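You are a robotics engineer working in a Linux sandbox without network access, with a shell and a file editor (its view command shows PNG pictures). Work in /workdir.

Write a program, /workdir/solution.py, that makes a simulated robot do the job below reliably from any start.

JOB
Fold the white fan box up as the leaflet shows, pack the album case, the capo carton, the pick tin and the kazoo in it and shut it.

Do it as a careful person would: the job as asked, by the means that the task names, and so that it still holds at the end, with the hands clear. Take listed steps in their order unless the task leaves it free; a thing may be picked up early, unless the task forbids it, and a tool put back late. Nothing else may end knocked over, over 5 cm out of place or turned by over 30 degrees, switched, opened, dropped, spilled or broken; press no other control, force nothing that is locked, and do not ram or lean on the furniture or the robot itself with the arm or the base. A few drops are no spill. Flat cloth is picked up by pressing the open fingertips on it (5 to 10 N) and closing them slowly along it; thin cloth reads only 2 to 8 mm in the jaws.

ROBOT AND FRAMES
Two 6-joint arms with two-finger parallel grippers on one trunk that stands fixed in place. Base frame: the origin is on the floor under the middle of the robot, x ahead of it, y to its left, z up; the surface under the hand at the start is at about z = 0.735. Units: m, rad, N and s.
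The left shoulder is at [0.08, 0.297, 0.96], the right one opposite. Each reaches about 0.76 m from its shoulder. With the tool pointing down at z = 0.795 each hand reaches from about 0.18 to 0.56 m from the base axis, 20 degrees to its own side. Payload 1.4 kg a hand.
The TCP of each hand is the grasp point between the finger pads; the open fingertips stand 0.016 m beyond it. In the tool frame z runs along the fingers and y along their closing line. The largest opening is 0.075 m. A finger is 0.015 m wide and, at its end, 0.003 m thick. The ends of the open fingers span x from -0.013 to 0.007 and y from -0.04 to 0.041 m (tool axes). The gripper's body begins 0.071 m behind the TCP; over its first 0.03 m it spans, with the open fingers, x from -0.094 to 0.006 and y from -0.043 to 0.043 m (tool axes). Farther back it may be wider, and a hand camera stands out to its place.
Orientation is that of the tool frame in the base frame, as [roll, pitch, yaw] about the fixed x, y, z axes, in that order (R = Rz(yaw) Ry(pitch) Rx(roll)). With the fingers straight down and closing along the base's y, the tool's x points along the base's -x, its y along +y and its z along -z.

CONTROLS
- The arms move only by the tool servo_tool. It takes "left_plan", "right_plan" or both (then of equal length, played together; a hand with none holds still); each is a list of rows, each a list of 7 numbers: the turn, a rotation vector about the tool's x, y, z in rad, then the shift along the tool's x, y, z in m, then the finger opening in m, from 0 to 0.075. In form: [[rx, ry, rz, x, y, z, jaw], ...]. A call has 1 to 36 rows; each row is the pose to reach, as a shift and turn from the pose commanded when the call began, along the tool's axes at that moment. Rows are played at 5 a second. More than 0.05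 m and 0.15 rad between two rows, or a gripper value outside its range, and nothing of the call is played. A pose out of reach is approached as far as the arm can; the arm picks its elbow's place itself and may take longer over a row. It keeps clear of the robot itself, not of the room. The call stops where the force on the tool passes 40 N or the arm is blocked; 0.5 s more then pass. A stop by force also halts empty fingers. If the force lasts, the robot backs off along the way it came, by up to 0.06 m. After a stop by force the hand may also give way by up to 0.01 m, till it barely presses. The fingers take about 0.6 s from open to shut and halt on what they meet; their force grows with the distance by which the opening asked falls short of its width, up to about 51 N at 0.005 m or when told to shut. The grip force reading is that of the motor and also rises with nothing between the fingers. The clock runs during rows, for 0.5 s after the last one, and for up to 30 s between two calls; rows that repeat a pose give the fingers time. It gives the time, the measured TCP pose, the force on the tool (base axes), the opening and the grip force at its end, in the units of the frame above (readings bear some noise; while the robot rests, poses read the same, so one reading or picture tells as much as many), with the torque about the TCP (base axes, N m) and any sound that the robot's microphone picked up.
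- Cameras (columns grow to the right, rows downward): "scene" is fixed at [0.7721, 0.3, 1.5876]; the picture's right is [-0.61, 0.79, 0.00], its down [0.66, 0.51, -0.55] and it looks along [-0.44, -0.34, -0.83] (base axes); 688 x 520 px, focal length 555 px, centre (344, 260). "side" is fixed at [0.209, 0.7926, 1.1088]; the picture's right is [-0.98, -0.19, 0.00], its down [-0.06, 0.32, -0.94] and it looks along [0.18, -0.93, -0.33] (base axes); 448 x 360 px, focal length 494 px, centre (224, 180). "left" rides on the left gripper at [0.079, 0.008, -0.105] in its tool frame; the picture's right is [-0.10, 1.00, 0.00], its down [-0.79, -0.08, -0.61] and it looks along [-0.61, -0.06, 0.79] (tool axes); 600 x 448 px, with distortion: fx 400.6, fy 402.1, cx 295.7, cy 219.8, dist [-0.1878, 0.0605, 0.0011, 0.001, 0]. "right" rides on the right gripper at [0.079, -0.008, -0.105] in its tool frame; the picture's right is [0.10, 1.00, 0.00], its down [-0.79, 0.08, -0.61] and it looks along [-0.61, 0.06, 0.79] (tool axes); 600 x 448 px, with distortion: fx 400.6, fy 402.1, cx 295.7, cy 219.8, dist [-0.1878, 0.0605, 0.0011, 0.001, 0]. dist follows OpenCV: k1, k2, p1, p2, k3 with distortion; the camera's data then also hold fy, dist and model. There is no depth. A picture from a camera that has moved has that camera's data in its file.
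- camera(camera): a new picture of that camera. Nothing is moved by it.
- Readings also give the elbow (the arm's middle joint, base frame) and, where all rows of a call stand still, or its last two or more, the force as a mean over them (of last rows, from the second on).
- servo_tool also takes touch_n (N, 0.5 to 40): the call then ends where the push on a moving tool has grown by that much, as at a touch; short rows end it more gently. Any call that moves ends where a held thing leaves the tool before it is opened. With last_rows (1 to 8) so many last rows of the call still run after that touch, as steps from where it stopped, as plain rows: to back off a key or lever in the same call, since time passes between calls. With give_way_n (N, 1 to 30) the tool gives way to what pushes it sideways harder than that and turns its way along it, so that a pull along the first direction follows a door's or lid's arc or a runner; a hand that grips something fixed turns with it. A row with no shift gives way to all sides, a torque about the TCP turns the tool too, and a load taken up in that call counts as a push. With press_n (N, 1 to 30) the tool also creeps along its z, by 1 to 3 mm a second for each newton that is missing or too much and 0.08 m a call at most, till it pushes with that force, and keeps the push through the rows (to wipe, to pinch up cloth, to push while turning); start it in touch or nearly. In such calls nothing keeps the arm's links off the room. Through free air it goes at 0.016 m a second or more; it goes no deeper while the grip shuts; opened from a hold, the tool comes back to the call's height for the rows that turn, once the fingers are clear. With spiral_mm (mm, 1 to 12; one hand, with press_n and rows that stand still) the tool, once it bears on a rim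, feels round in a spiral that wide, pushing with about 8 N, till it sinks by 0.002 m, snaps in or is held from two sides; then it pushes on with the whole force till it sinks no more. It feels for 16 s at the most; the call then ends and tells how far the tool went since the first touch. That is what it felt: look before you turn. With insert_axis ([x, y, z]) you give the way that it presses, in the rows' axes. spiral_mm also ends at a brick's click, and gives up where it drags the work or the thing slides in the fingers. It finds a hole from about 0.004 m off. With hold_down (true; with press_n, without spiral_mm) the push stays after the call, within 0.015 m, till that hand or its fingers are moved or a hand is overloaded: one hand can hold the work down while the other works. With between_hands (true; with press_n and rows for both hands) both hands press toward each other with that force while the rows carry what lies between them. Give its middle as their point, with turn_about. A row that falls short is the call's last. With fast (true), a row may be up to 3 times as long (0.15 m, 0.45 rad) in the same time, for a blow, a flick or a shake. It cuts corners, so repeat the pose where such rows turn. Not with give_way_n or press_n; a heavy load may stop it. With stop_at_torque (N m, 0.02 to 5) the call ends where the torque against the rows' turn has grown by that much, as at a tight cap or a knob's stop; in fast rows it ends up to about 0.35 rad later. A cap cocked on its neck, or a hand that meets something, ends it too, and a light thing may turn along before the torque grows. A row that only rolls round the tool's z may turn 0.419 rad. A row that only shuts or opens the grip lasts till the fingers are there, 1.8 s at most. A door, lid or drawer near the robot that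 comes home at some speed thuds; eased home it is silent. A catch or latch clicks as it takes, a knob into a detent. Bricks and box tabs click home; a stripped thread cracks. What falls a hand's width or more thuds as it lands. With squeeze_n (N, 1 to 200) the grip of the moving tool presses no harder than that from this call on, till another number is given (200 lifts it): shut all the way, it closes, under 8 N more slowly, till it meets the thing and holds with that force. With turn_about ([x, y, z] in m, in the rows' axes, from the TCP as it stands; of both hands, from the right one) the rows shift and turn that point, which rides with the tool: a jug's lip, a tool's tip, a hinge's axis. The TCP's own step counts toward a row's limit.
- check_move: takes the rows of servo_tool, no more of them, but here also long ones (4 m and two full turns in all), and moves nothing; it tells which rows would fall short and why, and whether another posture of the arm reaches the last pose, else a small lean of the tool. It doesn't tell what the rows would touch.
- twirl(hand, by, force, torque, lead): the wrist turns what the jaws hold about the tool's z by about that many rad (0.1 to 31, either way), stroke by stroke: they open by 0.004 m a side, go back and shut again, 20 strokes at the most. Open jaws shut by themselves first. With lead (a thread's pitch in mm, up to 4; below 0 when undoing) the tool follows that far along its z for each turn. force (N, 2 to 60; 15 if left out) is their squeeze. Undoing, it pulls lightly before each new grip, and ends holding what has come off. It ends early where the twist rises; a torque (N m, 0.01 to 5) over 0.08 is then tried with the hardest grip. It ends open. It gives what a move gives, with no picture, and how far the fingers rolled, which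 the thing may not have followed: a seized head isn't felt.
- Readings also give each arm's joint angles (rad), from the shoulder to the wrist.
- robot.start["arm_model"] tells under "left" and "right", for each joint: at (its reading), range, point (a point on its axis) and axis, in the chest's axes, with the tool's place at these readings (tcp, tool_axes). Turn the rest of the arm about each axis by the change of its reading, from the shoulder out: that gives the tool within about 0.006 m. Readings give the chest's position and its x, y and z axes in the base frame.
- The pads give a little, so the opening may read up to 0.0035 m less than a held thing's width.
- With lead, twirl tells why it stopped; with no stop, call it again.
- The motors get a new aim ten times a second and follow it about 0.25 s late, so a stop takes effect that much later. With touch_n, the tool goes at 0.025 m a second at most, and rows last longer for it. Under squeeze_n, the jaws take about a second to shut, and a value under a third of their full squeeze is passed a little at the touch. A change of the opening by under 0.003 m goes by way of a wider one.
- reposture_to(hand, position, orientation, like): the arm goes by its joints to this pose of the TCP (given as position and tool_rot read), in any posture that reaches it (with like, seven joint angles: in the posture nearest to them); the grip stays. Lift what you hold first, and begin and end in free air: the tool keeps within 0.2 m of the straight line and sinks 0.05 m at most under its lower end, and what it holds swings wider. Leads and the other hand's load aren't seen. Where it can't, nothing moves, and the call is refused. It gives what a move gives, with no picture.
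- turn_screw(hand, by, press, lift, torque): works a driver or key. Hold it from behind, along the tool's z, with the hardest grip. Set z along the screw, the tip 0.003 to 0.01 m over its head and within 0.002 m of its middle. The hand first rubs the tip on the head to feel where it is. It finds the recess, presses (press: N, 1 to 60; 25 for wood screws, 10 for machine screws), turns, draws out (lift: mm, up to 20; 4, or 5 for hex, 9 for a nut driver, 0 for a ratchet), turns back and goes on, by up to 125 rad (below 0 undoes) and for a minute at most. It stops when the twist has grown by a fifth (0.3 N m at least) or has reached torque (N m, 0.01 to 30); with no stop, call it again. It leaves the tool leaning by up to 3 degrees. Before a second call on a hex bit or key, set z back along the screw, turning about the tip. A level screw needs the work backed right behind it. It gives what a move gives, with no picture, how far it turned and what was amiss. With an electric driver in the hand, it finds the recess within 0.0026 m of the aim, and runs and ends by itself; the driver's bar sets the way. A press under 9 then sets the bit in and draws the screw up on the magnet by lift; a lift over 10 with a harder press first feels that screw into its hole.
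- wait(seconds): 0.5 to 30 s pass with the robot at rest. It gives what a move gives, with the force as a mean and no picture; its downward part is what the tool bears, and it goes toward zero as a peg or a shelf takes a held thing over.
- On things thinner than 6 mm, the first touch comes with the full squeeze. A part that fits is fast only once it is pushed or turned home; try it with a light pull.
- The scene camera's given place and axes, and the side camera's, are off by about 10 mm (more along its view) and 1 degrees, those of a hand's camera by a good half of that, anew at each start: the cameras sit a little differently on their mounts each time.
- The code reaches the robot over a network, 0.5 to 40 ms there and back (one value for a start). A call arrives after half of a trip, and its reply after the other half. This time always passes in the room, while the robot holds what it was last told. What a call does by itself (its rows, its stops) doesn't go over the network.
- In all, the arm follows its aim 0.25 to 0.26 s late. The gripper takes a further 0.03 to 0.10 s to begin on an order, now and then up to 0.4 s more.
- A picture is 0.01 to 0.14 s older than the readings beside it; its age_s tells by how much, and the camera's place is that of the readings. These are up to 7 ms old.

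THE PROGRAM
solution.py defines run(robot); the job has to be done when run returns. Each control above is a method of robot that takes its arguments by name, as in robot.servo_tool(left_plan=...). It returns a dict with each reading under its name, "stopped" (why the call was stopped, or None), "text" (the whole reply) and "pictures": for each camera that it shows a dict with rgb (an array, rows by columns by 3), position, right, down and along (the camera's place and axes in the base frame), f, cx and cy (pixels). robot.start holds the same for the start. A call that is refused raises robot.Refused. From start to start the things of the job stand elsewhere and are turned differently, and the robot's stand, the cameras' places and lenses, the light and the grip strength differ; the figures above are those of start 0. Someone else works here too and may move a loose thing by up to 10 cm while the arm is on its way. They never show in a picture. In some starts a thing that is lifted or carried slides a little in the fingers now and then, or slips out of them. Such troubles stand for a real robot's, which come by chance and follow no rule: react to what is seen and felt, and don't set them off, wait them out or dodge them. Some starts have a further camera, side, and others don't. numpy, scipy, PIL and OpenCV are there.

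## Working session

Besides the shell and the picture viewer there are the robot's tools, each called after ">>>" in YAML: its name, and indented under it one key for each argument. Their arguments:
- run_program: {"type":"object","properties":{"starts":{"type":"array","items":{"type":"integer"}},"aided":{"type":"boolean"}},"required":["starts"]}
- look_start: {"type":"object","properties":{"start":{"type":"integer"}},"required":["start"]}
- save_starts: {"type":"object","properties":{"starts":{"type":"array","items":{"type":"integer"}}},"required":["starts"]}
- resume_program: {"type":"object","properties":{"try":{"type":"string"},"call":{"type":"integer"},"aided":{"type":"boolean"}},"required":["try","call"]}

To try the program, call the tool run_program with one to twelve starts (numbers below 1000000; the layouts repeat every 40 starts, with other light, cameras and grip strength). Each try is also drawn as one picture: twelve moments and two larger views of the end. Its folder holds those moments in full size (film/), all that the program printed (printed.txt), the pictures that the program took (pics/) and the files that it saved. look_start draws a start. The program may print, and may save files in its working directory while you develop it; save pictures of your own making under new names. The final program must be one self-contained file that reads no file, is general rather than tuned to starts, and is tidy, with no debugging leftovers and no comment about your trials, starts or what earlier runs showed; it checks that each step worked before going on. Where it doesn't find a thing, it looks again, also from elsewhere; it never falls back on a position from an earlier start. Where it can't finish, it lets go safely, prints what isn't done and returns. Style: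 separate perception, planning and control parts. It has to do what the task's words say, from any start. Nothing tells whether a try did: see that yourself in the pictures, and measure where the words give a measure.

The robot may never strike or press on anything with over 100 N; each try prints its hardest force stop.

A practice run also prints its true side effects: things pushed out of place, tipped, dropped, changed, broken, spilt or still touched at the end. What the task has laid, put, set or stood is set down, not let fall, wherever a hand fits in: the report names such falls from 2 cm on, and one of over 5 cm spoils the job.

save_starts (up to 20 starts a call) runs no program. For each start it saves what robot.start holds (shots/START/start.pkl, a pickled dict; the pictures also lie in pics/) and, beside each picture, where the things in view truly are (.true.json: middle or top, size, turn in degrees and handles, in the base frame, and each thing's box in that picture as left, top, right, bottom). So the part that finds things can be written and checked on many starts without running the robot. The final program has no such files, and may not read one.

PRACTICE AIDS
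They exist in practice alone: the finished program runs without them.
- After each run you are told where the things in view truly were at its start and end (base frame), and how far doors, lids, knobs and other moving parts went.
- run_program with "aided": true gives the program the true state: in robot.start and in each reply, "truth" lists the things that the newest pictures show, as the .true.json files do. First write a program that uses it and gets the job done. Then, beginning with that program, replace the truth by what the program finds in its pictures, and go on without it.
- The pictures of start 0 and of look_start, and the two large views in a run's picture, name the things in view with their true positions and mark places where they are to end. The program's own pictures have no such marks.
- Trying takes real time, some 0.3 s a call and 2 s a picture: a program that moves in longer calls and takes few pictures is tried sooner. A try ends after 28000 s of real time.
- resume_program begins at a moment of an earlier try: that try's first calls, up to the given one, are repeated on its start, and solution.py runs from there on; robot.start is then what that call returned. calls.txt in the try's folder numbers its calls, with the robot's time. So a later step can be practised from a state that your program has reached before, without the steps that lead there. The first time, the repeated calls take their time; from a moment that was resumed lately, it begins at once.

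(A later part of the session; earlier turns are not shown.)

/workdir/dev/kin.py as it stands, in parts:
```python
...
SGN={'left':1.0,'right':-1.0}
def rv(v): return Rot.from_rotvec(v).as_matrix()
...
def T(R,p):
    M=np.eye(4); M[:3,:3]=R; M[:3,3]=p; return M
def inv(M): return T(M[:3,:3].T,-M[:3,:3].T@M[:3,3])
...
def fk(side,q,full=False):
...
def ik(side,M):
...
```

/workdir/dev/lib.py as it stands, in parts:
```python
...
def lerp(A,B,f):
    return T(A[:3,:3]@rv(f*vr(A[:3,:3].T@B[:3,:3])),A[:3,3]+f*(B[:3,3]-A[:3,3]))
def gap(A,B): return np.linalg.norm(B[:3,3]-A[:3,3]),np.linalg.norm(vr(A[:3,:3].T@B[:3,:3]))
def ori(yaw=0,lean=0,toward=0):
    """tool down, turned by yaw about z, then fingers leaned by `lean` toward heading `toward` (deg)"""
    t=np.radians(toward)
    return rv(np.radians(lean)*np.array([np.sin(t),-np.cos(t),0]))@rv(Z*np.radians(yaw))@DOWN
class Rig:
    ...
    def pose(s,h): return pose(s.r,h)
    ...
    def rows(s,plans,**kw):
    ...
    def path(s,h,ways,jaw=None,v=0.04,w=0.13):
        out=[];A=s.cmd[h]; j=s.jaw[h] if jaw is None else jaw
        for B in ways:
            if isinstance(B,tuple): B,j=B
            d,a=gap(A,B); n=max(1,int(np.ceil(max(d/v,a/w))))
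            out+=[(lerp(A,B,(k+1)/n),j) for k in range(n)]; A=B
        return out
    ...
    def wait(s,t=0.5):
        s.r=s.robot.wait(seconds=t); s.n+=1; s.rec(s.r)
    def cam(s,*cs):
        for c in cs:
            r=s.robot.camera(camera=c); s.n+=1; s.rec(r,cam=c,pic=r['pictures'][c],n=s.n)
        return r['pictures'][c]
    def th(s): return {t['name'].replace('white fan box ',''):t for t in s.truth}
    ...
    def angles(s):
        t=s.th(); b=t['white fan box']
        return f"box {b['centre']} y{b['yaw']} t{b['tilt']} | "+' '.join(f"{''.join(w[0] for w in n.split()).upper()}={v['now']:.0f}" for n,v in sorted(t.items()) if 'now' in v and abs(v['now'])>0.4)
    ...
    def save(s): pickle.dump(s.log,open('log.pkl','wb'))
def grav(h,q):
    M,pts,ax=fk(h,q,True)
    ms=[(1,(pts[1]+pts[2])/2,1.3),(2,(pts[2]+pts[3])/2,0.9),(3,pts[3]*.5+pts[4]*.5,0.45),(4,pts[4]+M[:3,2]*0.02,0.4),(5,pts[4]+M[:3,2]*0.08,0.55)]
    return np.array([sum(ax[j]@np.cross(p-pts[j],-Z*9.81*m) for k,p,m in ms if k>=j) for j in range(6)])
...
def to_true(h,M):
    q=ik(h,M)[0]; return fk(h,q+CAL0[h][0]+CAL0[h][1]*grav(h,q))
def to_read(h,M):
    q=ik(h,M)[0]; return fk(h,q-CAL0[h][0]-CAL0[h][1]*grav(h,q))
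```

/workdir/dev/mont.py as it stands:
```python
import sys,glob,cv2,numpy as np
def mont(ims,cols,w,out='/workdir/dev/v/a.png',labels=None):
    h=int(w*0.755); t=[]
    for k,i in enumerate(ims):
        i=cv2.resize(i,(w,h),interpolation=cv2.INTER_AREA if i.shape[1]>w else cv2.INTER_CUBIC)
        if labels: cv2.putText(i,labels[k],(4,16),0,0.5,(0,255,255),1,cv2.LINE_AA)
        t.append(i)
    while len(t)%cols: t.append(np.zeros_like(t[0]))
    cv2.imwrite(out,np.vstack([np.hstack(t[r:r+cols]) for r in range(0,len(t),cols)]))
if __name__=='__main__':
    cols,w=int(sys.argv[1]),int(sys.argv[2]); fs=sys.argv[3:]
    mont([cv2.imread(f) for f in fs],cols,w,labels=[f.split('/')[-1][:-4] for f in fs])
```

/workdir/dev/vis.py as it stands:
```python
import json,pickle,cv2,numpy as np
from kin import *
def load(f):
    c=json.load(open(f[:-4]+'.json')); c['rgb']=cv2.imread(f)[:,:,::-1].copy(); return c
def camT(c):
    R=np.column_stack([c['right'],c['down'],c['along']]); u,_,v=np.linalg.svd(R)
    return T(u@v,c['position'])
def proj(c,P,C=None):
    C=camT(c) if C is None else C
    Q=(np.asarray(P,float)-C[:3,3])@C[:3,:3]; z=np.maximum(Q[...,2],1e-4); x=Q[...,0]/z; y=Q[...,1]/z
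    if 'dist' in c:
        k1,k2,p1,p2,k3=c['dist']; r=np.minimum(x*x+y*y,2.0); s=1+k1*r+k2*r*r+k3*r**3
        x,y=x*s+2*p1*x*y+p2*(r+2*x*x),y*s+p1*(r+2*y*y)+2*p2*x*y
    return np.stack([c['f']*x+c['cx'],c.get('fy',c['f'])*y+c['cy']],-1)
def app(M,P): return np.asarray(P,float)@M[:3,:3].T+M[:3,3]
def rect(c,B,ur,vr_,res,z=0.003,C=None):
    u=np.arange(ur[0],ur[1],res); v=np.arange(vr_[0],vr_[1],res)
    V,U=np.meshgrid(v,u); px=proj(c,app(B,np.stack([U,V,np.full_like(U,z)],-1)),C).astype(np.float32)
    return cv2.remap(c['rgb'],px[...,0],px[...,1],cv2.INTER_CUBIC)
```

```bash
cd /workdir; cat > dev/plot.py <<'E'
import cv2,numpy as np
def scatter(series,xl,yl,title='',size=(300,230)):
    W,H=size; im=np.full((H,W,3),255,np.uint8)
    f=lambda x,y:(int((x-xl[0])/(xl[1]-xl[0])*W),int(H-(y-yl[0])/(yl[1]-yl[0])*H))
    cv2.line(im,f(xl[0],0),f(xl[1],0),(180,180,180)); cv2.line(im,f(0,yl[0]),f(0,yl[1]),(180,180,180))
    for (xs,ys),c in zip(series,[(255,0,0),(0,0,255),(0,150,0),(0,150,200),(150,0,150),(0,0,0)]):
        for x,y in zip(xs,ys): cv2.circle(im,f(x,y),2,c,-1)
    cv2.putText(im,f'{title} x{xl} y{yl}',(2,12),0,.4,(0,0,0)); cv2.rectangle(im,(0,0),(W-1,H-1),(0,0,0)); return im
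E
python3 - <<'E'
import sys; sys.path.insert(0,'/workdir/dev')
from vis import *; from lib import *; from plot import *
D=[]
for s in (0,17):
    L=pickle.load(open(f'/workdir/runs/007_start{s}/log.pkl','rb'))
    for h in SGN:
        qc=np.array([ik(h,l['cmd'][h])[0] for l in L]); q=np.array([ik(h,pose(l['r'],h))[0] for l in L]); G=np.array([grav(h,a) for a in q])
        D.append((np.degrees(qc[1:]-q[:-1]),np.degrees(qc[1:]-q[1:]),np.degrees(q[1:]-q[:-1]),G[1:]))
r1=[scatter([(d[0][:,j],d[1][:,j]) for d in D],(-6,6),(-2,2),f'q{j+1} err vs ask') for j in range(6)]
r2=[scatter([(d[3][abs(d[2][:,j])>.3,j] if j not in(0,5) else d[2][:,j],d[1][abs(d[2][:,j])>.3,j] if j not in (0,5) else d[1][:,j]) for d in D],[(-30,30),(0,12),(2,6),(-1,1),(-1,1),(-30,30)][j],(-2,2),f'q{j+1} vs grav') for j in range(6)]
cv2.imwrite('/workdir/dev/v/a.png',np.vstack([np.hstack(r1),np.hstack(r2)]))
E
```

```text
(no output)
```

View /workdir/dev/v/a.png

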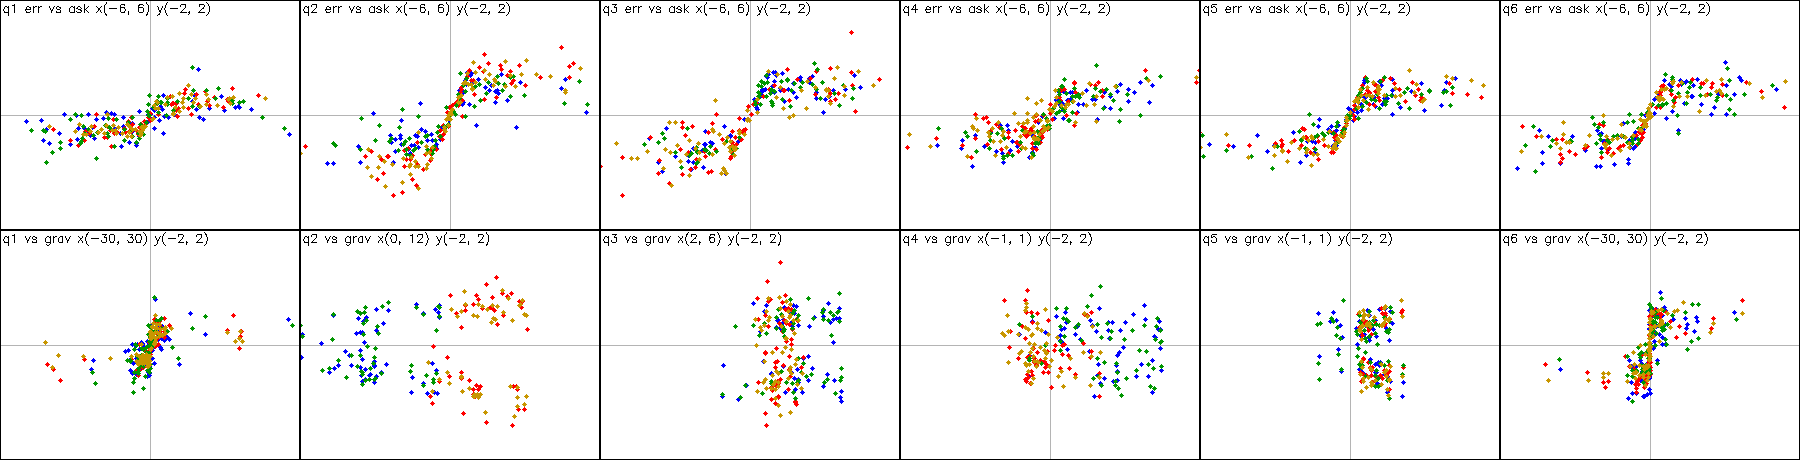

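```bash
cd /workdir; python3 - <<'E'
import sys; sys.path.insert(0,'/workdir/dev')
from vis import *; from lib import *; from plot import *
np.set_printoptions(precision=2)
for s in (0,17):
    L=pickle.load(open(f'/workdir/runs/007_start{s}/log.pkl','rb'))
    for h in SGN:
        qc=np.array([ik(h,l['cmd'][h])[0] for l in L]); q=np.array([ik(h,pose(l['r'],h))[0] for l in L]); G=np.array([grav(h,a) for a in q])
        ask,e,mv=np.degrees(qc[1:]-q[:-1]),np.degrees(qc[1:]-q[1:]),np.degrees(q[1:]-q[:-1])
        w=np.array([np.allclose(a['cmd'][h],b['cmd'][h]) for a,b in zip(L[:-1],L[1:])])
        print(s,h,'creep in wait',abs(mv[w]).mean(0))
        for j in range(6):
            ok=(abs(ask[:,j])>1.2)&~w; sg=np.sign(ask[ok,j])
            A=np.c_[np.ones(ok.sum()),sg,sg*abs(G[1:][ok,j])]
            x=np.linalg.lstsq(A,e[ok,j],rcond=None)[0]; r=e[ok,j]-A@x
            A2=np.c_[A,ask[ok]]; r2=e[ok,j]-A2@np.linalg.lstsq(A2,e[ok,j],rcond=None)[0]
            print('  ',j+1,x,'sd',r.std().round(2),r2.std().round(2),'ac',np.corrcoef(r[1:],r[:-1])[0,1].round(2))
        if s==0 and h=='right': print(np.c_[ask[:22,:3],e[:22,:3]])
E
```

```text
0 left creep in wait [0.02 0.03 0.03 0.02 0.01 0.01]
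   1 [-0.01  0.2   0.  ] sd 0.21 0.19 ac 0.11
   2 [-0.04  0.13  0.1 ] sd 0.16 0.16 ac -0.1
   3 [-0.09  0.46  0.02] sd 0.18 0.18 ac 0.29
   4 [-0.03  0.33  0.11] sd 0.24 0.23 ac 0.22
   5 [-0.05  0.27  0.97] sd 0.17 0.15 ac 0.16
   6 [-0.07  0.5   0.  ] sd 0.21 0.2 ac 0.33
0 right creep in wait [0.03 0.04 0.04 0.03 0.01 0.03]
   1 [-0.04  0.29  0.  ] sd 0.14 0.13 ac 0.26
   2 [-0.08  0.22  0.08] sd 0.24 0.22 ac 0.13
   3 [-0.03  2.97 -0.54] sd 0.33 0.33 ac -0.13
   4 [-0.01  0.3   0.81] sd 0.26 0.21 ac 0.15
   5 [-0.02  0.34  0.58] sd 0.11 0.11 ac -0.0
   6 [-0.05  0.49  0.  ] sd 0.17 0.15 ac -0.04
[[ 18.59  13.    -9.52   0.24   0.7   -0.39]
 [  1.07   2.79  -0.65   0.2    0.86  -0.69]
 [ -1.83   0.44  -1.01  -0.32   0.49  -0.97]
 [  2.38   2.05  -0.44   0.17   0.78  -0.26]
 [  0.17   0.78  -0.26   0.17   0.78  -0.28]
 [ -0.71  -1.57   3.21  -0.17  -0.77   0.38]
 [-32.4    4.77  -7.95  -0.34   0.65  -0.54]
 [ -3.19   1.17  -1.68  -0.45   0.82  -1.01]
 [ -1.03   0.99  -2.71  -0.24   0.35  -0.21]
 [ -1.3   -0.12   3.43  -0.31   0.04   0.27]
 [  0.92  -0.27  -2.68   0.21  -0.35  -1.04]
 [ 15.78  -1.07  -5.1    0.25  -0.95  -0.74]
 [  1.86  -1.9   -0.41   0.36  -1.34  -0.05]
 [  0.35  -2.47  -1.79   0.21  -0.72  -0.73]
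 [ -0.74  -2.73  -2.13  -0.05  -0.77  -0.78]
 [ -0.05  -0.77  -0.78  -0.04  -0.79  -0.75]
 [  2.57  -1.49   0.97   0.31  -0.71   0.51]
 [-13.43   7.34  -3.67  -0.25   0.63  -1.02]
 [  1.67   0.4   -0.18   0.     0.37  -0.25]
 [  2.94   0.93  -0.75   0.13   0.6   -0.63]
 [  3.08   0.5   -1.37   0.27   0.26  -0.6 ]
 [  1.75   3.    -2.79   0.22   0.52  -0.6 ]]
17 left creep in wait [0.04 0.04 0.04 0.04 0.02 0.04]
   1 [-0.04  0.31  0.  ] sd 0.22 0.21 ac 0.28
   2 [0.03 0.26 0.06] sd 0.18 0.16 ac 0.15
   3 [-0.08  0.74 -0.04] sd 0.18 0.16 ac 0.25
   4 [-0.05  0.42  0.02] sd 0.26 0.21 ac 0.28
   5 [-0.04  0.31  0.72] sd 0.18 0.17 ac -0.3
   6 [-0.01  0.39  0.  ] sd 0.21 0.19 ac -0.04
17 right creep in wait [0.03 0.03 0.02 0.03 0.04 0.04]
   1 [0.   0.23 0.  ] sd 0.1 0.09 ac -0.1
   2 [-0.1   0.14  0.08] sd 0.16 0.15 ac 0.06
   3 [-0.08  0.51 -0.  ] sd 0.29 0.27 ac -0.0
   4 [0.03 0.33 0.31] sd 0.21 0.17 ac 0.08
   5 [-0.06  0.47  0.31] sd 0.14 0.14 ac 0.24
   6 [-0.01  0.46  0.  ] sd 0.16 0.15 ac 0.14
```

```bash
cd /workdir; cat >> dev/lib.py <<'E'
def jac(h,q):
    M,pts,ax=fk(h,q,True)
    return np.array([np.r_[np.cross(a,M[:3,3]-p),a] for p,a in zip(pts,ax)]).T
def band(h,q): return np.radians([0.26,0.17+0.08*abs(grav(h,q)[1]),0.55,0.35,0.42,0.46])
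E
python3 - <<'E'
import sys; sys.path.insert(0,'/workdir/dev')
from vis import *; from lib import *; from plot import *
np.set_printoptions(precision=2)
R=[]
for s in (0,17):
    L=pickle.load(open(f'/workdir/runs/007_start{s}/log.pkl','rb'))
    for h in SGN:
        for a,b in zip(L[:-1],L[1:]):
            if np.allclose(a['cmd'][h],b['cmd'][h]): continue
            qc=ik(h,b['cmd'][h])[0]; q0=ik(h,pose(a['r'],h))[0]; bb=band(h,qc)
            qp=np.clip(q0,qc-bb,qc+bb); R.append((pose(b['r'],h)[:3,3]-fk(h,qp)[:3,3])*1000)
print(np.std(R,0),np.mean(R,0),np.abs(R).max(0))
L=pickle.load(open('/workdir/runs/006_start0/log.pkl','rb')); h='right'
for l in L:
    r=l['r']
    if 'right_mean force' in r and r['right_mean force'][2]>1.5:
        q=ik(h,pose(r,h))[0]; qc=ik(h,l['cmd'][h])[0]; w=np.r_[r['right_mean force'],r['right_moment']]
        print(w,'tau',-jac(h,q).T@w,'dq',np.degrees(qc-q))
E
```

```text
[0.97 0.74 0.96] [-0.44 -0.03 -0.59] [4.05 2.43 4.11]
[-0.23  0.06  2.01  0.02  0.05 -0.02] tau [ 0.05  0.69  0.23 -0.19 -0.04 -0.02] dq [-0.05  0.49  0.25 -0.79 -0.02  0.06]
[-0.5   0.35  3.48  0.02  0.04  0.03] tau [-0.05  1.2   0.37 -0.32 -0.04  0.01] dq [ 0.02  1.12  0.28 -1.4   0.    0.07]
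[-1.15  0.5   5.54  0.02  0.03 -0.03] tau [ 0.08  1.89  0.52 -0.55 -0.09 -0.05] dq [ 0.06  1.7   0.39 -2.09  0.    0.11]
[-0.55  0.81  1.75  0.01  0.05 -0.02] tau [-0.16  0.44 -0.02 -0.14  0.09 -0.06] dq [ 0.03  0.77  0.17 -0.76  0.04 -0.02]
[-1.92  0.82  5.5   0.02  0.04  0.03] tau [ 0.06  1.67  0.38 -0.14  0.12 -0.03] dq [ 0.    1.57  0.27 -1.68  0.08  0.06]
[-4.07  2.    9.8   0.01  0.03  0.  ] tau [ 0.1   2.84  0.37 -0.39  0.22 -0.1 ] dq [ 0.02  2.38  0.27 -2.5   0.09  0.08]
[-3.47  1.51  4.19  0.01  0.   -0.03] tau [ 0.19  0.79 -0.62 -0.2   0.2  -0.1 ] dq [ 0.25  1.   -0.04 -1.03  0.54 -0.04]
[-6.67  1.85  9.38 -0.05  0.05  0.03] tau [ 0.64  2.16 -0.61 -0.08  0.31 -0.05] dq [ 0.25  2.   -0.18 -1.77  0.92 -0.42]
[-10.68   2.93  15.1   -0.03   0.1    0.  ] tau [ 1.08  3.44 -1.01 -0.16  0.52 -0.15] dq [ 0.61  2.85 -0.29 -2.39  1.69 -0.65]
[-0.82  0.4   1.73  0.02  0.01  0.  ] tau [ 0.01  0.44 -0.06 -0.21 -0.16  0.04] dq [-0.05  0.73 -0.13 -0.4  -0.03 -0.06]
[-2.3   1.63  3.9  -0.01 -0.01 -0.01] tau [-0.14  0.9  -0.33 -0.55 -0.34  0.04] dq [-0.02  1.5  -0.25 -1.02 -0.02 -0.02]
[-2.04  2.42  5.83  0.01  0.   -0.04] tau [-0.44  1.61  0.01 -0.55 -0.44  0.05] dq [-0.21  2.01 -0.33 -1.54 -0.74 -0.07]
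```

```bash
cd /workdir; cat >> dev/lib.py <<'E'
KP=np.array([80,80,80,12,12,10.])
TIP=np.array([0.003,0,0.016])
class Rig2(Rig):
    """moves given as true poses, with friction and load feed-forward"""
    def __init__(s,robot,state=None):
        super().__init__(robot)
        s.q={h:ik(h,s.pose(h))[0] for h in SGN}; s.dir={h:np.zeros(6) for h in SGN}
        s.des={h:s.true(h) for h in SGN}; s.F={h:np.zeros(3) for h in SGN}; s.mem={}
        if state:
            import glob
            d=pickle.load(open(state,'rb')); s.__dict__.update(d)
        else:
            for h in SGN:
                M=s.pose(h); s.r=robot.reposture_to(hand=h,position=list(M[:3,3]),orientation=list(s.r[h+'_tool_rot'])); s.cmd[h]=M; s.n+=1
    def mark(s,name):
        pickle.dump({k:getattr(s,k) for k in('q','dir','des','F','cmd','jaw','n','mem')},open(f'{name}.pkl','wb')); print('MARK',name,'call',s.n)
    def true(s,h): return to_true(h,s.pose(h))
    def tip(s,h,B=None,at=TIP):
        p=s.true(h)@np.r_[at,1]
        return (p if B is None else inv(B)@p)[:3]*1000
    def load(s,h):
        q=ik(h,s.pose(h))[0]; dq=ik(h,s.cmd[h])[0]-q
        J=jac(h,q); J=J[:3]+np.cross(J[3:].T,s.pose(h)[:3,:3]@TIP).T
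        w=1/(band(h,q)*KP); return np.linalg.lstsq(J.T*w[:,None],KP*dq*w,rcond=None)[0]
    def steps(s,h,ways,v,w):
        out=[];A=s.des[h];F=s.F[h];j=s.jaw[h]
        for W in ways:
            if not isinstance(W,dict): W={'M':W}
            Bm=W.get('M',A); F2=np.asarray(W.get('F',F),float); j2=W.get('jaw',j)
            d,a=gap(A,Bm); n=W.get('n') or max(1,int(np.ceil(max(d/W.get('v',v),a/w,np.linalg.norm(F2-F)/3))))
            out+=[(lerp(A,Bm,(k+1)/n),F+(F2-F)*(k+1)/n,j+(j2-j)*(k+1)/n if W.get('slow') else j2) for k in range(n)]; A,F,j=Bm,F2,j2
        return out
    def move(s,left=None,right=None,v=0.03,w=0.1,**kw):
        P={h:s.steps(h,x,v,w) for h,x in(('left',left),('right',right)) if x}
        n=max(map(len,P.values())); plans={}
        for h,pl in P.items():
            pl+=[pl[-1]]*(n-len(pl)); plans[h]=[]; worst=9
            for M,F,j in pl:
                q,m=ik(h,to_read(h,M)); worst=min(worst,m,ik(h,M)[1]); b=band(h,q)
                s.dir[h]=np.clip(s.dir[h]+(q-s.q[h])/np.radians(0.15),-1,1); s.q[h]=q
                J=jac(h,q); tau=J.T@np.r_[F,np.cross(M[:3,:3]@TIP,F)]
                plans[h].append((fk(h,q+b*s.dir[h]+tau/KP),j))
            if worst<0: print('  !!out of reach',h,round(worst,2))
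            s.des[h],s.F[h]=pl[-1][0],pl[-1][1]
        for k in range(0,n,36):
            r=s.rows({h:p[k:k+36] for h,p in plans.items()},**kw)
            if r['stopped']: break
        return r
def at(B,p,R,tip=TIP):
    """true tool pose with the tip at p (mm, box frame), R in box frame"""
    return B@T(R,np.asarray(p,float)/1000-R@tip)
E
cat > solution.py <<'E'
import sys; sys.path.insert(0,'/workdir/dev')
from lib import *
def run(robot):
    g=Rig2(robot); B=T(rv(Z*np.radians(8.0)),[0.3352,-0.064,0.735]); Rb=B[:3,:3]
    np.set_printoptions(precision=1)
    def say(t): print(t,'L',g.tip('left',B),g.load('left'),'R',g.tip('right',B),g.load('right'),g.angles())
    try:
        RL=ori(-50,35,-80); RR=ori(0,15,180)
        g.move(right=[dict(M=at(B,[160,-30,150],RR),jaw=0)])
        g.move(left=[dict(M=at(B,[0,50,60],RL),jaw=0),at(B,[0,50,10],RL)],right=[at(B,[160,-30,10],RR)]); say('above')
        g.move(left=[dict(M=at(B,[0,50,3],RL),F=[0,0,-8])],right=[dict(M=at(B,[156,-30,1],RR),F=[0,0,-1.5])]); say('down')
        g.cam('side','right'); g.mark('down')
        g.move(right=[dict(M=at(B,[149,-30,1],RR),F=Rb@[-3,0,-0.5],n=4)]); say('push')
        for a in (5,10,20,40,60,80,90):
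            t=np.radians(a); d=np.array([np.cos(t),0,np.sin(t)])
            g.move(right=[dict(M=at(B,np.array([91.5+4,-30,1])+53*d,RR),F=Rb@(-2*d*(a<70)+0.5*np.cross(d,Y)),n=3)]); say(a)
            if a in (20,90): g.cam('side')
        for u in (85,70,60,50):
            g.move(right=[dict(M=at(B,[u+4,-30,30],RR),F=Rb@[-.5,0,0],n=4)]); say(u)
            g.move(right=[dict(M=at(B,[135,-30,30],RR),F=[0,0,0],n=6)]); say('back')
        g.cam('side'); g.wait(10); say('10s'); g.wait(30); say('40s')
    finally: g.save()
E
```

```text
(no output)
```

>>> run_program:
  starts: [0]
  aided: true

```text
start 0: the program ran to its end; ended at 71 s after 28 calls; force stops 0; side effects: fan box is still touched; picture: runs/008_start0/film.png
truly, at the start (base frame, m): white fan box middle [0.335, -0.064, 0.736], turned -172.0 degrees; album case middle [0.357, 0.255, 0.754], turned -84.0 degrees; white fan box inside top [0.335, -0.066, 0.738], turned -172.0 degrees; capo carton middle [0.432, 0.265, 0.755], turned -81.0 degrees; pick tin middle [0.279, 0.245, 0.753], turned -87.0 degrees; kazoo middle [0.501, 0.274, 0.756], turned -86.0 degrees; white fan box right side middle [0.218, -0.081, 0.736], turned to 0.0 degrees (shut 90.0, open 0.0); white fan box front wall middle [0.32, 0.043, 0.736], turned to -0.0 degrees (shut 90.0, open 0.0); white fan box right front ear middle [0.203, 0.026, 0.736], turned to -0.0 degrees (shut 90.0, open 0.0); white fan box wall top middle [0.316, 0.073, 0.736], turned to -0.0 degrees (shut 90.0, open 0.0); white fan box inner wall middle [0.312, 0.102, 0.736], turned to 0.0 degrees (shut 90.0, open 0.0); white fan box right back ear middle [0.233, -0.187, 0.736], turned to 0.0 degrees (shut 90.0, open 0.0);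 white fan box back wall middle [0.35, -0.171, 0.736], turned to -0.0 degrees (shut 90.0, open 0.0); white fan box left side middle [0.452, -0.048, 0.736], turned to 0.0 degrees (shut 90.0, open 0.0); white fan box left front ear middle [0.437, 0.059, 0.736], turned to -0.0 degrees (shut 90.0, open 0.0); goods board middle [0.39, 0.259, 0.739], turned -82.0 degrees
truly, at the end (base frame, m): white fan box middle [0.335, -0.065, 0.736], turned -172.0 degrees; album case middle [0.357, 0.255, 0.754], turned -84.0 degrees; white fan box inside top [0.336, -0.067, 0.738], turned -172.0 degrees; capo carton middle [0.432, 0.265, 0.755], turned -81.0 degrees; pick tin middle [0.279, 0.245, 0.753], turned -87.0 degrees; kazoo middle [0.501, 0.274, 0.756], turned -86.0 degrees; white fan box front wall middle [0.32, 0.042, 0.736], turned to 0.0 degrees (shut 90.0, open 0.0); white fan box wall top middle [0.316, 0.072, 0.737], turned to -0.0 degrees (shut 90.0, open 0.0); white fan box left side middle [0.452, -0.049, 0.736], turned to 0.0 degrees (shut 90.0, open 0.0); white fan box inner wall middle [0.312, 0.101, 0.737], turned to -0.0 degrees (shut 90.0, open 0.0); white fan box right front ear middle [0.204, 0.025, 0.737], turned to 0.0 degrees (shut 90.0, open 0.0); white fan box left front ear middle [0.437, 0.058, 0.736], turned to 0.0 degrees (shut 90.0, open 0.0); white fan box right side middle [0.218, -0.081, 0.736], turned to 0.0 degrees (shut 90.0, open 0.0); white fan box left back ear middle [0.467, -0.155, 0.737], turned to 0.0 degrees (shut 90.0, open 0.0); white fan box back wall middle [0.35, -0.172, 0.736], turned to 0.0 degrees (shut 90.0, open 0.0); white fan box right back ear middle [0.233, -0.188, 0.737], turned to 0.0 degrees (shut 90.0, open 0.0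)
truly, parts that move: white fan box right side turns from 90 (shut) to 0 (open) degrees: 0 at the start, 0 to 0 on the way, 0 at the end; white fan box front wall turns from 90 (shut) to 0 (open) degrees: -0 at the start, -0 to -0 on the way, 0 at the end; white fan box right front ear turns from 90 (shut) to 0 (open) degrees: -0 at the start, -0 to -0 on the way, 0 at the end; white fan box wall top turns from 90 (shut) to 0 (open) degrees: -0 at the start, -0 to -0 on the way, -0 at the end; white fan box inner wall turns from 90 (shut) to 0 (open) degrees: 0 at the start, 0 to 0 on the way, -0 at the end; white fan box right back ear turns from 90 (shut) to 0 (open) degrees: 0 at the start, 0 to 0 on the way, 0 at the end; white fan box back wall turns from 90 (shut) to 0 (open) degrees: -0 at the start, -0 to -0 on the way, 0 at the end; white fan box left side turns from 90 (shut) to 0 (open) degrees: 0 at the start, 0 to 0 on the way, 0 at the end
!out of reach right -0.69
5 L [-4.6 51.5  4.9] [  1.   -2.9 -12.2] R [64.9 12.  51.5] [ 22.8 -10.2  89.3] box [0.335, -0.064, 0.736] y-172.0 t0 | 
  !!out of reach right -0.68
10 L [-4.6 51.4  4.9] [  1.   -2.9 -12.1] R [66.1 13.4 57.7] [ 21.8 -10.7  88. ] box [0.335, -0.064, 0.736] y-172.0 t0 | 
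  !!out of reach right -0.67
20 L [-4.6 51.4  4.9] [  1.   -2.9 -12.1] R [65.1 15.3 67. ] [ 21.3 -11.6  90.1] box [0.335, -0.064, 0.736] y-172.0 t0 | 
  !!out of reach right -0.64
40 L [-4.7 51.4  4.9] [  1.   -2.8 -12.1] R [62.  15.8 75.5] [ 22.1 -11.2  89.2] box [0.335, -0.064, 0.736] y-172.0 t0 | 
  !!out of reach right -0.56
60 L [-4.7 51.3  4.8] [  0.9  -2.8 -12.4] R [61.8 18.6 86.2] [ 21.1 -11.1  86.8] box [0.335, -0.064, 0.736] y-172.0 t0 | 
  !!out of reach right -0.45
80 L [-4.5 51.5  4.9] [  1.   -3.1 -12.7] R [61.8 24.4 99.9] [ 19.3 -12.6  88. ] box [0.335, -0.064, 0.736] y-172.0 t0 | 
  !!out of reach right -0.35
90 L [-4.5 51.4  4.8] [  0.9  -2.8 -12.5] R [ 59.8  27.6 100.8] [ 19.7 -12.2  88.2] box [0.335, -0.064, 0.736] y-172.0 t0 | 
  !!out of reach right -0.28
85 L [-4.6 51.4  4.9] [  1.   -3.1 -12.9] R [65.2 30.3 78.3] [ 15.6 -10.7  69.9] box [0.335, -0.064, 0.736] y-172.0 t0 | 
  !!out of reach right -0.59
back L [-4.6 51.3  4.9] [  1.   -3.  -12.8] R [75.7 13.3 73.6] [ 17.4 -12.4  89.8] box [0.335, -0.064, 0.736] y-172.0 t0 | 
  !!out of reach right -0.47
70 L [-4.6 51.3  4.9] [  1.   -3.  -12.8] R [51.7 28.4 75.5] [13.1 -7.9 49.1] box [0.335, -0.064, 0.736] y-172.0 t0 | 
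  !!out of reach right -0.59
back L [-4.6 51.3  4.9] [  1.   -3.1 -13.1] R [74.7 13.6 73.5] [ 18.1 -12.1  88.6] box [0.335, -0.064, 0.736] y-172.0 t0 | 
  !!out of reach right -0.45
60 L [-4.7 51.3  4.9] [  1.   -3.1 -13. ] R [51.7 31.4 75.7] [10.3 -6.8 34.1] box [0.335, -0.064, 0.736] y-172.0 t0 | 
  !!out of reach right -0.59
back L [-4.6 51.3  4.9] [  1.   -3.1 -13.1] R [82.5 13.4 68.1] [ 16.2 -10.1  76.5] box [0.335, -0.064, 0.736] y-172.0 t0 | 
  !!out of reach right -0.43
50 L [-4.6 51.2  4.9] [  1.1  -3.3 -13.5] R [50.4 29.9 75.4] [ 7.9 -5.8 24.3] box [0.335, -0.064, 0.736] y-172.0 t0 | 
  !!out of reach right -0.59
back L [-4.6 51.1  4.9] [  1.1  -3.2 -13.4] R [92.5 14.2 74.2] [12.4 -9.2 58.7] box [0.335, -0.064, 0.736] y-172.0 t0 | 
10s L [-4.7 51.   4.9] [  1.2  -3.4 -13.7] R [92.3 13.7 73.6] [12.5 -9.2 58.9] box [0.335, -0.065, 0.736] y-172.0 t0 | 
40s L [-4.7 50.9  4.7] [  1.2  -3.4 -14. ] R [92.6 12.9 73.4] [12.3 -9.  58.4] box [0.335, -0.065, 0.736] y-172.0 t0 |
```

```bash
cd /workdir; sed -i "s/if worst<0: print('  !!out of reach',h,round(worst,2))/if worst<-0.05: raise RuntimeError(f'out of reach {h} {worst:.2f}')/" dev/lib.py
sed -i 's/RR=ori(0,15,180)/RR=ori(0,10,0)/' solution.py; python3 - <<'E'
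import sys; sys.path.insert(0,'/workdir/dev')
from lib import *
B=T(rv(Z*np.radians(8.0)),[0.3352,-0.064,0.735])
for p in ([160,-30,150],[160,-30,0]): print(ik('right',at(B,p,ori(0,10,0))))
E
```

```text
(array([0.4715, 1.0527, 0.5378, 1.3858, 1.6274, 0.3272]), np.float64(0.04766286643894335))
(array([0.4715, 1.1116, 1.0268, 0.838 , 1.6274, 0.3272]), np.float64(0.5365951653230009))
```

>>> run_program:
  starts: [0]
  aided: true

```text
start 0: the program ran to its end; ended at 71 s after 28 calls; force stops 0; side effects: fan box is still touched; picture: runs/009_start0/film.png
truly, at the start (base frame, m): white fan box middle [0.335, -0.064, 0.736], turned -172.0 degrees; album case middle [0.357, 0.255, 0.754], turned -84.0 degrees; white fan box inside top [0.335, -0.066, 0.738], turned -172.0 degrees; capo carton middle [0.432, 0.265, 0.755], turned -81.0 degrees; pick tin middle [0.279, 0.245, 0.753], turned -87.0 degrees; kazoo middle [0.501, 0.274, 0.756], turned -86.0 degrees; white fan box right side middle [0.218, -0.081, 0.736], turned to 0.0 degrees (shut 90.0, open 0.0); white fan box front wall middle [0.32, 0.043, 0.736], turned to -0.0 degrees (shut 90.0, open 0.0); white fan box right front ear middle [0.203, 0.026, 0.736], turned to -0.0 degrees (shut 90.0, open 0.0); white fan box wall top middle [0.316, 0.073, 0.736], turned to -0.0 degrees (shut 90.0, open 0.0); white fan box inner wall middle [0.312, 0.102, 0.736], turned to 0.0 degrees (shut 90.0, open 0.0); white fan box right back ear middle [0.233, -0.187, 0.736], turned to 0.0 degrees (shut 90.0, open 0.0); white fan box back wall middle [0.35, -0.171, 0.736], turned to -0.0 degrees (shut 90.0, open 0.0); white fan box left side middle [0.452, -0.048, 0.736], turned to 0.0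 degrees (shut 90.0, open 0.0); white fan box left front ear middle [0.437, 0.059, 0.736], turned to -0.0 degrees (shut 90.0, open 0.0); goods board middle [0.39, 0.259, 0.739], turned -82.0 degrees
truly, at the end (base frame, m): white fan box middle [0.335, -0.065, 0.736], turned -172.0 degrees; album case middle [0.357, 0.255, 0.754], turned -84.0 degrees; white fan box inside top [0.335, -0.067, 0.738], turned -172.0 degrees; capo carton middle [0.432, 0.265, 0.755], turned -81.0 degrees; pick tin middle [0.279, 0.245, 0.753], turned -87.0 degrees; kazoo middle [0.501, 0.274, 0.756], turned -86.0 degrees; white fan box front wall middle [0.32, 0.042, 0.736], turned to 0.0 degrees (shut 90.0, open 0.0); white fan box left side middle [0.452, -0.049, 0.737], turned to 0.9 degrees (shut 90.0, open 0.0); white fan box wall top middle [0.316, 0.072, 0.737], turned to -0.0 degrees (shut 90.0, open 0.0); white fan box left back ear middle [0.467, -0.155, 0.737], turned to -0.0 degrees (shut 90.0, open 0.0); white fan box inner wall middle [0.312, 0.101, 0.737], turned to -0.0 degrees (shut 90.0, open 0.0); white fan box right front ear middle [0.204, 0.026, 0.737], turned to 0.0 degrees (shut 90.0, open 0.0); white fan box right side middle [0.218, -0.081, 0.736], turned to 0.0 degrees (shut 90.0, open 0.0); white fan box left front ear middle [0.437, 0.058, 0.737], turned to 0.0 degrees (shut 90.0, open 0.0); white fan box back wall middle [0.35, -0.172, 0.736], turned to 0.0 degrees (shut 90.0, open 0.0); white fan box left lid wing middle [0.471, -0.263, 0.736], turned to 0.0 degrees (shut 90.0, open 0.0)
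truly, parts that move: white fan box right side turns from 90 (shut) to 0 (open) degrees: 0 at the start, 0 to 0 on the way, 0 at the end; white fan box front wall turns from 90 (shut) to 0 (open) degrees: -0 at the start, -0 to -0 on the way, 0 at the end; white fan box right front ear turns from 90 (shut) to 0 (open) degrees: -0 at the start, -0 to -0 on the way, 0 at the end; white fan box wall top turns from 90 (shut) to 0 (open) degrees: -0 at the start, -0 to -0 on the way, -0 at the end; white fan box inner wall turns from 90 (shut) to 0 (open) degrees: 0 at the start, 0 to 0 on the way, -0 at the end; white fan box right back ear turns from 90 (shut) to 0 (open) degrees: 0 at the start, 0 to 0 on the way, 0 at the end; white fan box back wall turns from 90 (shut) to 0 (open) degrees: -0 at the start, -0 to -0 on the way, 0 at the end; white fan box left side turns from 90 (shut) to 0 (open) degrees: 0 at the start, 0 to 2.1 on the way, 0.9 at the end
.3] R [158.9 -30.2   7.3] [ 1.   0.2 -5.7] box [0.335, -0.064, 0.736] y-172.0 t0 | 
down L [-4.9 51.   4.6] [  0.6  -1.8 -10.4] R [155.2 -30.   -2.4] [ 0.7  0.3 -4.7] box [0.335, -0.064, 0.736] y-172.0 t0 | 
MARK down call 7
push L [-5.  51.   4.7] [  0.7  -2.  -10.9] R [144.4 -31.6  -1.4] [-2.4  0.  -0.4] box [0.335, -0.064, 0.736] y-172.0 t0 | 
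5 L [-5.2 50.9  4.7] [  0.7  -2.1 -11.2] R [144.5 -31.7   0.6] [-2.3 -0.4  2.6] box [0.335, -0.064, 0.736] y-172.0 t0 | LS=2
10 L [-5.2 50.9  4.7] [  0.7  -2.1 -11.2] R [134.9 -35.3   5.2] [-1.   0.4  1.4] box [0.335, -0.064, 0.736] y-172.0 t0 | LS=1
20 L [-5.2 50.9  4.6] [  0.7  -2.  -11.2] R [128.  -34.9  11.8] [-0.5  0.4  1.9] box [0.335, -0.064, 0.736] y-172.0 t0 | LS=1
40 L [-5.2 50.7  4.6] [  0.8  -2.2 -11.5] R [122.3 -35.7  27.7] [-0.6  0.5  0.2] box [0.335, -0.064, 0.736] y-172.0 t0 | LS=1
60 L [-5.3 50.8  4.6] [  0.8  -2.1 -11.5] R [109.8 -35.8  39. ] [-0.   0.7 -0.7] box [0.335, -0.064, 0.736] y-172.0 t0 | LS=1
80 L [-5.3 50.8  4.6] [  0.8  -2.1 -11.5] R [100.4 -33.2  51.3] [ 0.1  0.5 -0.1] box [0.335, -0.064, 0.736] y-172.0 t0 | LS=1
90 L [-5.3 50.6  4.6] [  0.7  -2.  -11.3] R [ 91.1 -32.4  52. ] [ 0.1  0.4 -0. ] box [0.335, -0.064, 0.736] y-172.0 t0 | LS=1
85 L [-5.3 50.7  4.6] [  0.8  -2.1 -11.6] R [ 83.9 -32.2  25.9] [-0.2  0.2 -1.9] box [0.335, -0.064, 0.736] y-172.0 t0 | LS=1
back L [-5.3 50.6  4.6] [  0.8  -2.1 -11.6] R [135.  -31.7  27.5] [-0.3 -0.   0.5] box [0.335, -0.064, 0.736] y-172.0 t0 | LS=1
70 L [-5.3 50.6  4.6] [  0.8  -2.1 -11.6] R [ 70.5 -31.2  28.9] [ 0.1  0.1 -0.4] box [0.335, -0.064, 0.736] y-172.0 t0 | LS=1
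back L [-5.4 50.6  4.6] [  0.8  -2.1 -11.9] R [134.6 -30.5  28. ] [-0.  -0.  -0.3] box [0.335, -0.064, 0.736] y-172.0 t0 | LS=1
60 L [-5.4 50.5  4.6] [  0.8  -2.1 -11.8] R [ 60.7 -29.   28.6] [ 0.2 -0.1 -0.5] box [0.335, -0.064, 0.736] y-172.0 t0 | LS=1
back L [-5.4 50.5  4.6] [  0.8  -2.1 -11.7] R [134.  -31.1  27. ] [-0.2 -0.2  1.1] box [0.335, -0.064, 0.736] y-172.0 t0 | LS=1
50 L [-5.4 50.5  4.6] [  0.8  -2.1 -12. ] R [ 49.2 -30.8  26.7] [-0.  -0.2  1.5] box [0.335, -0.064, 0.736] y-172.0 t0 | LS=1
back L [-5.4 50.5  4.6] [  0.8  -2.1 -12. ] R [133.3 -29.9  27.1] [ 0.  -0.1  0.6] box [0.335, -0.065, 0.736] y-172.0 t0 | LS=1
10s L [-5.3 50.4  4.6] [  0.9  -2.5 -12.9] R [134.1 -30.3  27.3] [-0.1 -0.   0.4] box [0.335, -0.065, 0.736] y-172.0 t0 | LS=1
40s L [-5.3 49.7  4.8] [  1.   -2.6 -13.4] R [134.6 -31.   26.8] [-0.   0.1 -0.4] box [0.335, -0.065, 0.736] y-172.0 t0 | LS=1
```

```bash
cd /workdir; ls runs/009_start0/pics | grep png | tr '\n' ' '; python3 dev/mont.py 2 800 runs/009_start0/pics/00[67]_*.png
```

```text
000_left.png 000_right.png 000_scene.png 000_side.png 007_side.png 008_right.png 014_side.png 019_side.png 030_side.png 
```

View /workdir/dev/v/a.png

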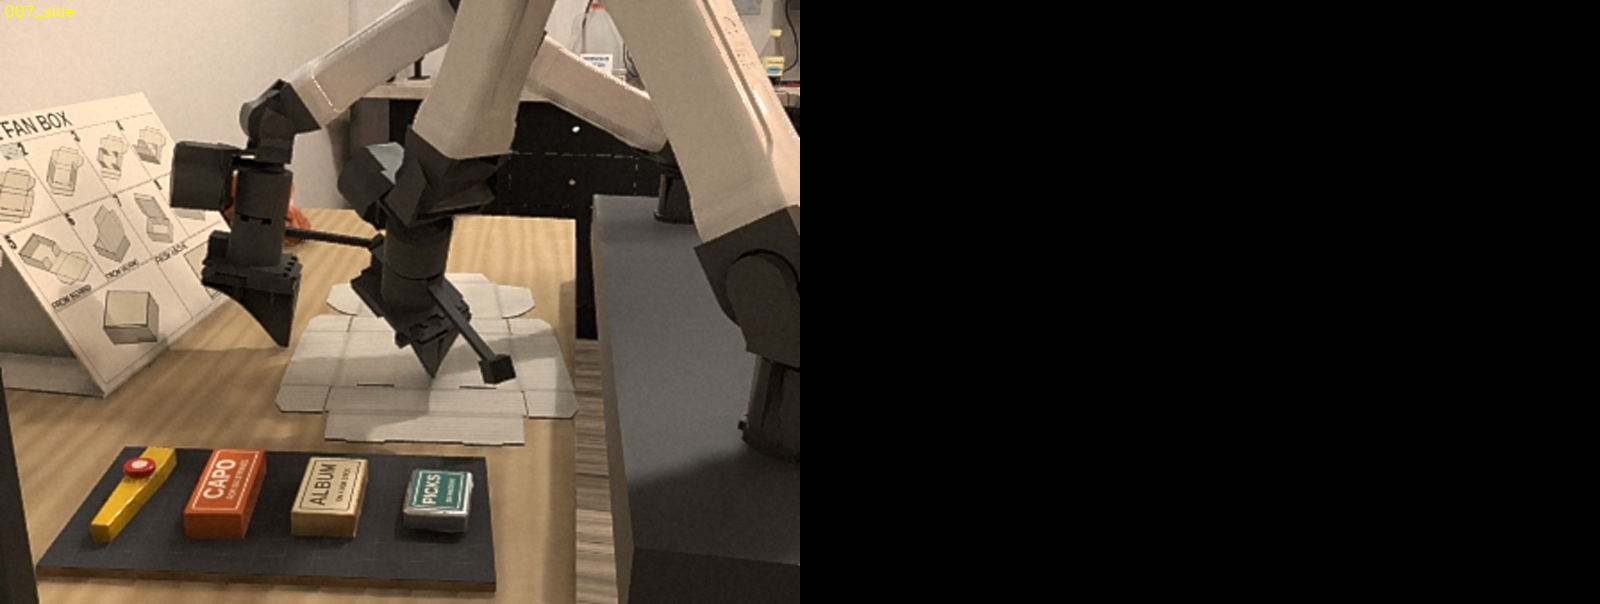

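```bash
cd /workdir; sed -n 1,9p runs/009_start0/calls.txt | tr '\n' ';'; cat > solution.py <<'E'
import sys; sys.path.insert(0,'/workdir/dev')
from lib import *
def run(robot):
    g=Rig2(robot); B=T(rv(Z*np.radians(8.0)),[0.3352,-0.064,0.735]); Rb=B[:3,:3]
    np.set_printoptions(precision=1)
    def ang(n): return g.th()[n]['now']
    try:
        RL=ori(-50,35,-80)
        g.move(right=[dict(M=at(B,[160,-30,150],ori(0,10,0)),jaw=0)])
        g.move(left=[dict(M=at(B,[-30,50,60],RL),jaw=0),at(B,[-30,50,10],RL)])
        g.move(left=[dict(M=at(B,[-30,50,3],RL),F=[0,0,-10])]); g.cam('side')
        V=[('pad',ori(90,8,180),.075,[0.003,-.0375,.016],3),('pad',ori(90,8,180),.075,[0.003,-.0375,.016],6),
           ('back',ori(90,8,180),0,[0.003,.003,.016],6),('xface',ori(0,5,0),0,[.007,0,.016],6),('xface',ori(0,5,0),0,[.007,0,.016],9)]
        for name,R,jaw,tp,Fin in V:
            tp=np.array(tp); A=lambda p: at(B,p,R,tp); v=-50
            g.move(right=[dict(M=A([153,v,30]),jaw=jaw,F=[0,0,0]),A([153,v,8])])
            g.move(right=[dict(M=A([153,v,-1]),F=[0,0,-1])]); p0=g.tip('right',B,tp)
            g.move(right=[dict(M=A([144,v,p0[2]]),F=Rb@[-Fin,0,-1],n=6)]); p=g.tip('right',B,tp); print(name,Fin,'down',p0,'push',p,g.load('right'),g.angles())
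            out=[]
            for z in (2,4,7,10,14):
                g.move(right=[dict(M=A([p[0]-z*z/106,v,p0[2]+z]),F=Rb@[-Fin,0,0],n=2)]); out.append(f"{g.tip('right',B,tp)} {g.load('right')} {ang('left side')}")
            print('   '+'\n   '.join(out))
            g.move(right=[dict(M=A([158,v,14]),F=[0,0,0],n=6),A([158,v,40])]); print('   released',g.angles())
            if ang('left side')>2:
                g.move(right=[A([135,v,40]),dict(M=A([138,v,2]),F=[0,0,-6]),dict(M=A([138,v,30]),F=[0,0,0])]); print('   flattened',g.angles())
    finally: g.save()
E
```

```text
1 0.8 s reposture_to;2 1.5 s reposture_to;3 3.6 s servo_tool;4 7.0 s servo_tool;5 8.2 s servo_tool;6 8.2 s camera;7 8.2 s camera;8 9.6 s servo_tool;9 10.7 s servo_tool;
```

>>> run_program:
  starts: [0]
  aided: true

```text
start 0: the program crashed; ended at 32 s after 24 calls; force stops 0; side effects: fan box is still touched; picture: runs/010_start0/film.png
truly, at the start (base frame, m): white fan box middle [0.335, -0.064, 0.736], turned -172.0 degrees; album case middle [0.357, 0.255, 0.754], turned -84.0 degrees; white fan box inside top [0.335, -0.066, 0.738], turned -172.0 degrees; capo carton middle [0.432, 0.265, 0.755], turned -81.0 degrees; pick tin middle [0.279, 0.245, 0.753], turned -87.0 degrees; kazoo middle [0.501, 0.274, 0.756], turned -86.0 degrees; white fan box right side middle [0.218, -0.081, 0.736], turned to 0.0 degrees (shut 90.0, open 0.0); white fan box front wall middle [0.32, 0.043, 0.736], turned to -0.0 degrees (shut 90.0, open 0.0); white fan box right front ear middle [0.203, 0.026, 0.736], turned to -0.0 degrees (shut 90.0, open 0.0); white fan box wall top middle [0.316, 0.073, 0.736], turned to -0.0 degrees (shut 90.0, open 0.0); white fan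 box inner wall middle [0.312, 0.102, 0.736], turned to 0.0 degrees (shut 90.0, open 0.0); white fan box right back ear middle [0.233, -0.187, 0.736], turned to 0.0 degrees (shut 90.0, open 0.0); white fan box back wall middle [0.35, -0.171, 0.736], turned to -0.0 degrees (shut 90.0, open 0.0); white fan box left side middle [0.452, -0.048, 0.736], turned to 0.0 degrees (shut 90.0, open 0.0); white fan box left front ear middle [0.437, 0.059, 0.736], turned to -0.0 degrees (shut 90.0, open 0.0); goods board middle [0.39, 0.259, 0.739], turned -82.0 degrees
truly, at the end (base frame, m): white fan box middle [0.329, -0.068, 0.736], turned -175.0 degrees; album case middle [0.357, 0.255, 0.754], turned -84.0 degrees; white fan box inside top [0.33, -0.07, 0.738], turned -175.0 degrees; capo carton middle [0.432, 0.265, 0.755], turned -81.0 degrees; pick tin middle [0.279, 0.245, 0.753], turned -87.0 degrees; kazoo middle [0.501, 0.274, 0.756], turned -86.0 degrees; white fan box front wall middle [0.32, 0.04, 0.736], turned to 0.0 degrees (shut 90.0, open 0.0); white fan box left side middle [0.447, -0.058, 0.737], turned to 1.1 degrees (shut 90.0, open 0.0); white fan box wall top middle [0.318, 0.069, 0.737], turned to -0.0 degrees (shut 90.0, open 0.0); white fan box left back ear middle [0.456, -0.165, 0.737], turned to -0.0 degrees (shut 90.0, open 0.0); white fan box right front ear middle [0.203, 0.029, 0.737], turned to 0.0 degrees (shut 90.0, open 0.0); white fan box right side middle [0.212, -0.078, 0.736], turned to 0.0 degrees (shut 90.0, open 0.0); white fan box inner wall middle [0.315, 0.099, 0.737], turned to -0.0 degrees (shut 90.0, open 0.0); white fan box left front ear middle [0.438, 0.049, 0.737], turned to 0.0 degrees (shut 90.0, open 0.0); white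 fan box back wall middle [0.339, -0.176, 0.736], turned to 0.0 degrees (shut 90.0, open 0.0); white fan box left lid wing middle [0.455, -0.273, 0.737], turned to 0.0 degrees (shut 90.0, open 0.0)
truly, parts that move: white fan box right side turns from 90 (shut) to 0 (open) degrees: 0 at the start, 0 to 0 on the way, 0 at the end; white fan box front wall turns from 90 (shut) to 0 (open) degrees: -0 at the start, -0 to -0 on the way, 0 at the end; white fan box right front ear turns from 90 (shut) to 0 (open) degrees: -0 at the start, -0 to -0 on the way, 0 at the end; white fan box wall top turns from 90 (shut) to 0 (open) degrees: -0 at the start, -0 to -0 on the way, -0 at the end; white fan box inner wall turns from 90 (shut) to 0 (open) degrees: 0 at the start, 0 to 0 on the way, -0 at the end; white fan box right back ear turns from 90 (shut) to 0 (open) degrees: 0 at the start, 0 to 0 on the way, 0 at the end; white fan box back wall turns from 90 (shut) to 0 (open) degrees: -0 at the start, -0 to -0 on the way, 0 at the end; white fan box left side turns from 90 (shut) to 0 (open) degrees: 0 at the start, 0 to 5.3 on the way, 1.1 at the end
pad 3 down [151.2 -48.9  -2.2] push [139.5 -49.7  -1.4] [-2.4 -0.2 -0.2] box [0.335, -0.064, 0.736] y-172.0 t0 | 
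   [139.2 -49.7  -1.1] [-2.8 -0.2  0.3] 0.0
   [139.1 -50.2  -0. ] [-3.3 -0.2  2.2] 1.1
   [138.4 -50.8   1.4] [-3.5 -0.1  2.8] 3.0
   [138.4 -50.9   2.3] [-3.7 -0.1  3.1] 3.7
   [125.6 -55.5   7.5] [-1.7  0.6  1.4] 0.6
   released box [0.334, -0.065, 0.736] y-173.0 t0 | LS=1
pad 6 down [150.4 -50.7  -2.6] push [137.1 -50.9  -1.9] [-4.8 -0.6 -2. ] box [0.334, -0.065, 0.736] y-173.0 t0 | LS=0
   [135.  -53.   -1.2] [-5.7 -0.   1.5] 0.5
   [132.3 -56.1  -1. ] [-6.   0.6  3.5] 0.8
   [131.3 -56.7  -0.4] [-6.1  0.6  4.1] 1.1
   [131.  -57.5   0.2] [-6.2  0.7  4.1] 1.7
   [129.7 -58.4   3.8] [-6.2  0.9  3.6] 5.3
   released box [0.329, -0.068, 0.736] y-175.0 t0 | LS=1
Traceback (most recent call last):
  File "solution.py", line 16, in run
    g.move(right=[dict(M=A([153,v,30]),jaw=jaw,F=[0,0,0]),A([153,v,8])])
    ~~~~~~^^^^^^^^^^^^^^^^^^^^^^^^^^^^^^^^^^^^^^^^^^^^^^^^^^^^^^^^^^^^^^
  File "/workdir/dev/lib.py", line 119, in move
    if worst<-0.05: raise RuntimeError(f'out of reach {h} {worst:.2f}')
                    ^^^^^^^^^^^^^^^^^^^^^^^^^^^^^^^^^^^^^^^^^^^^^^^^^^^
RuntimeError: out of reach right -0.25
```

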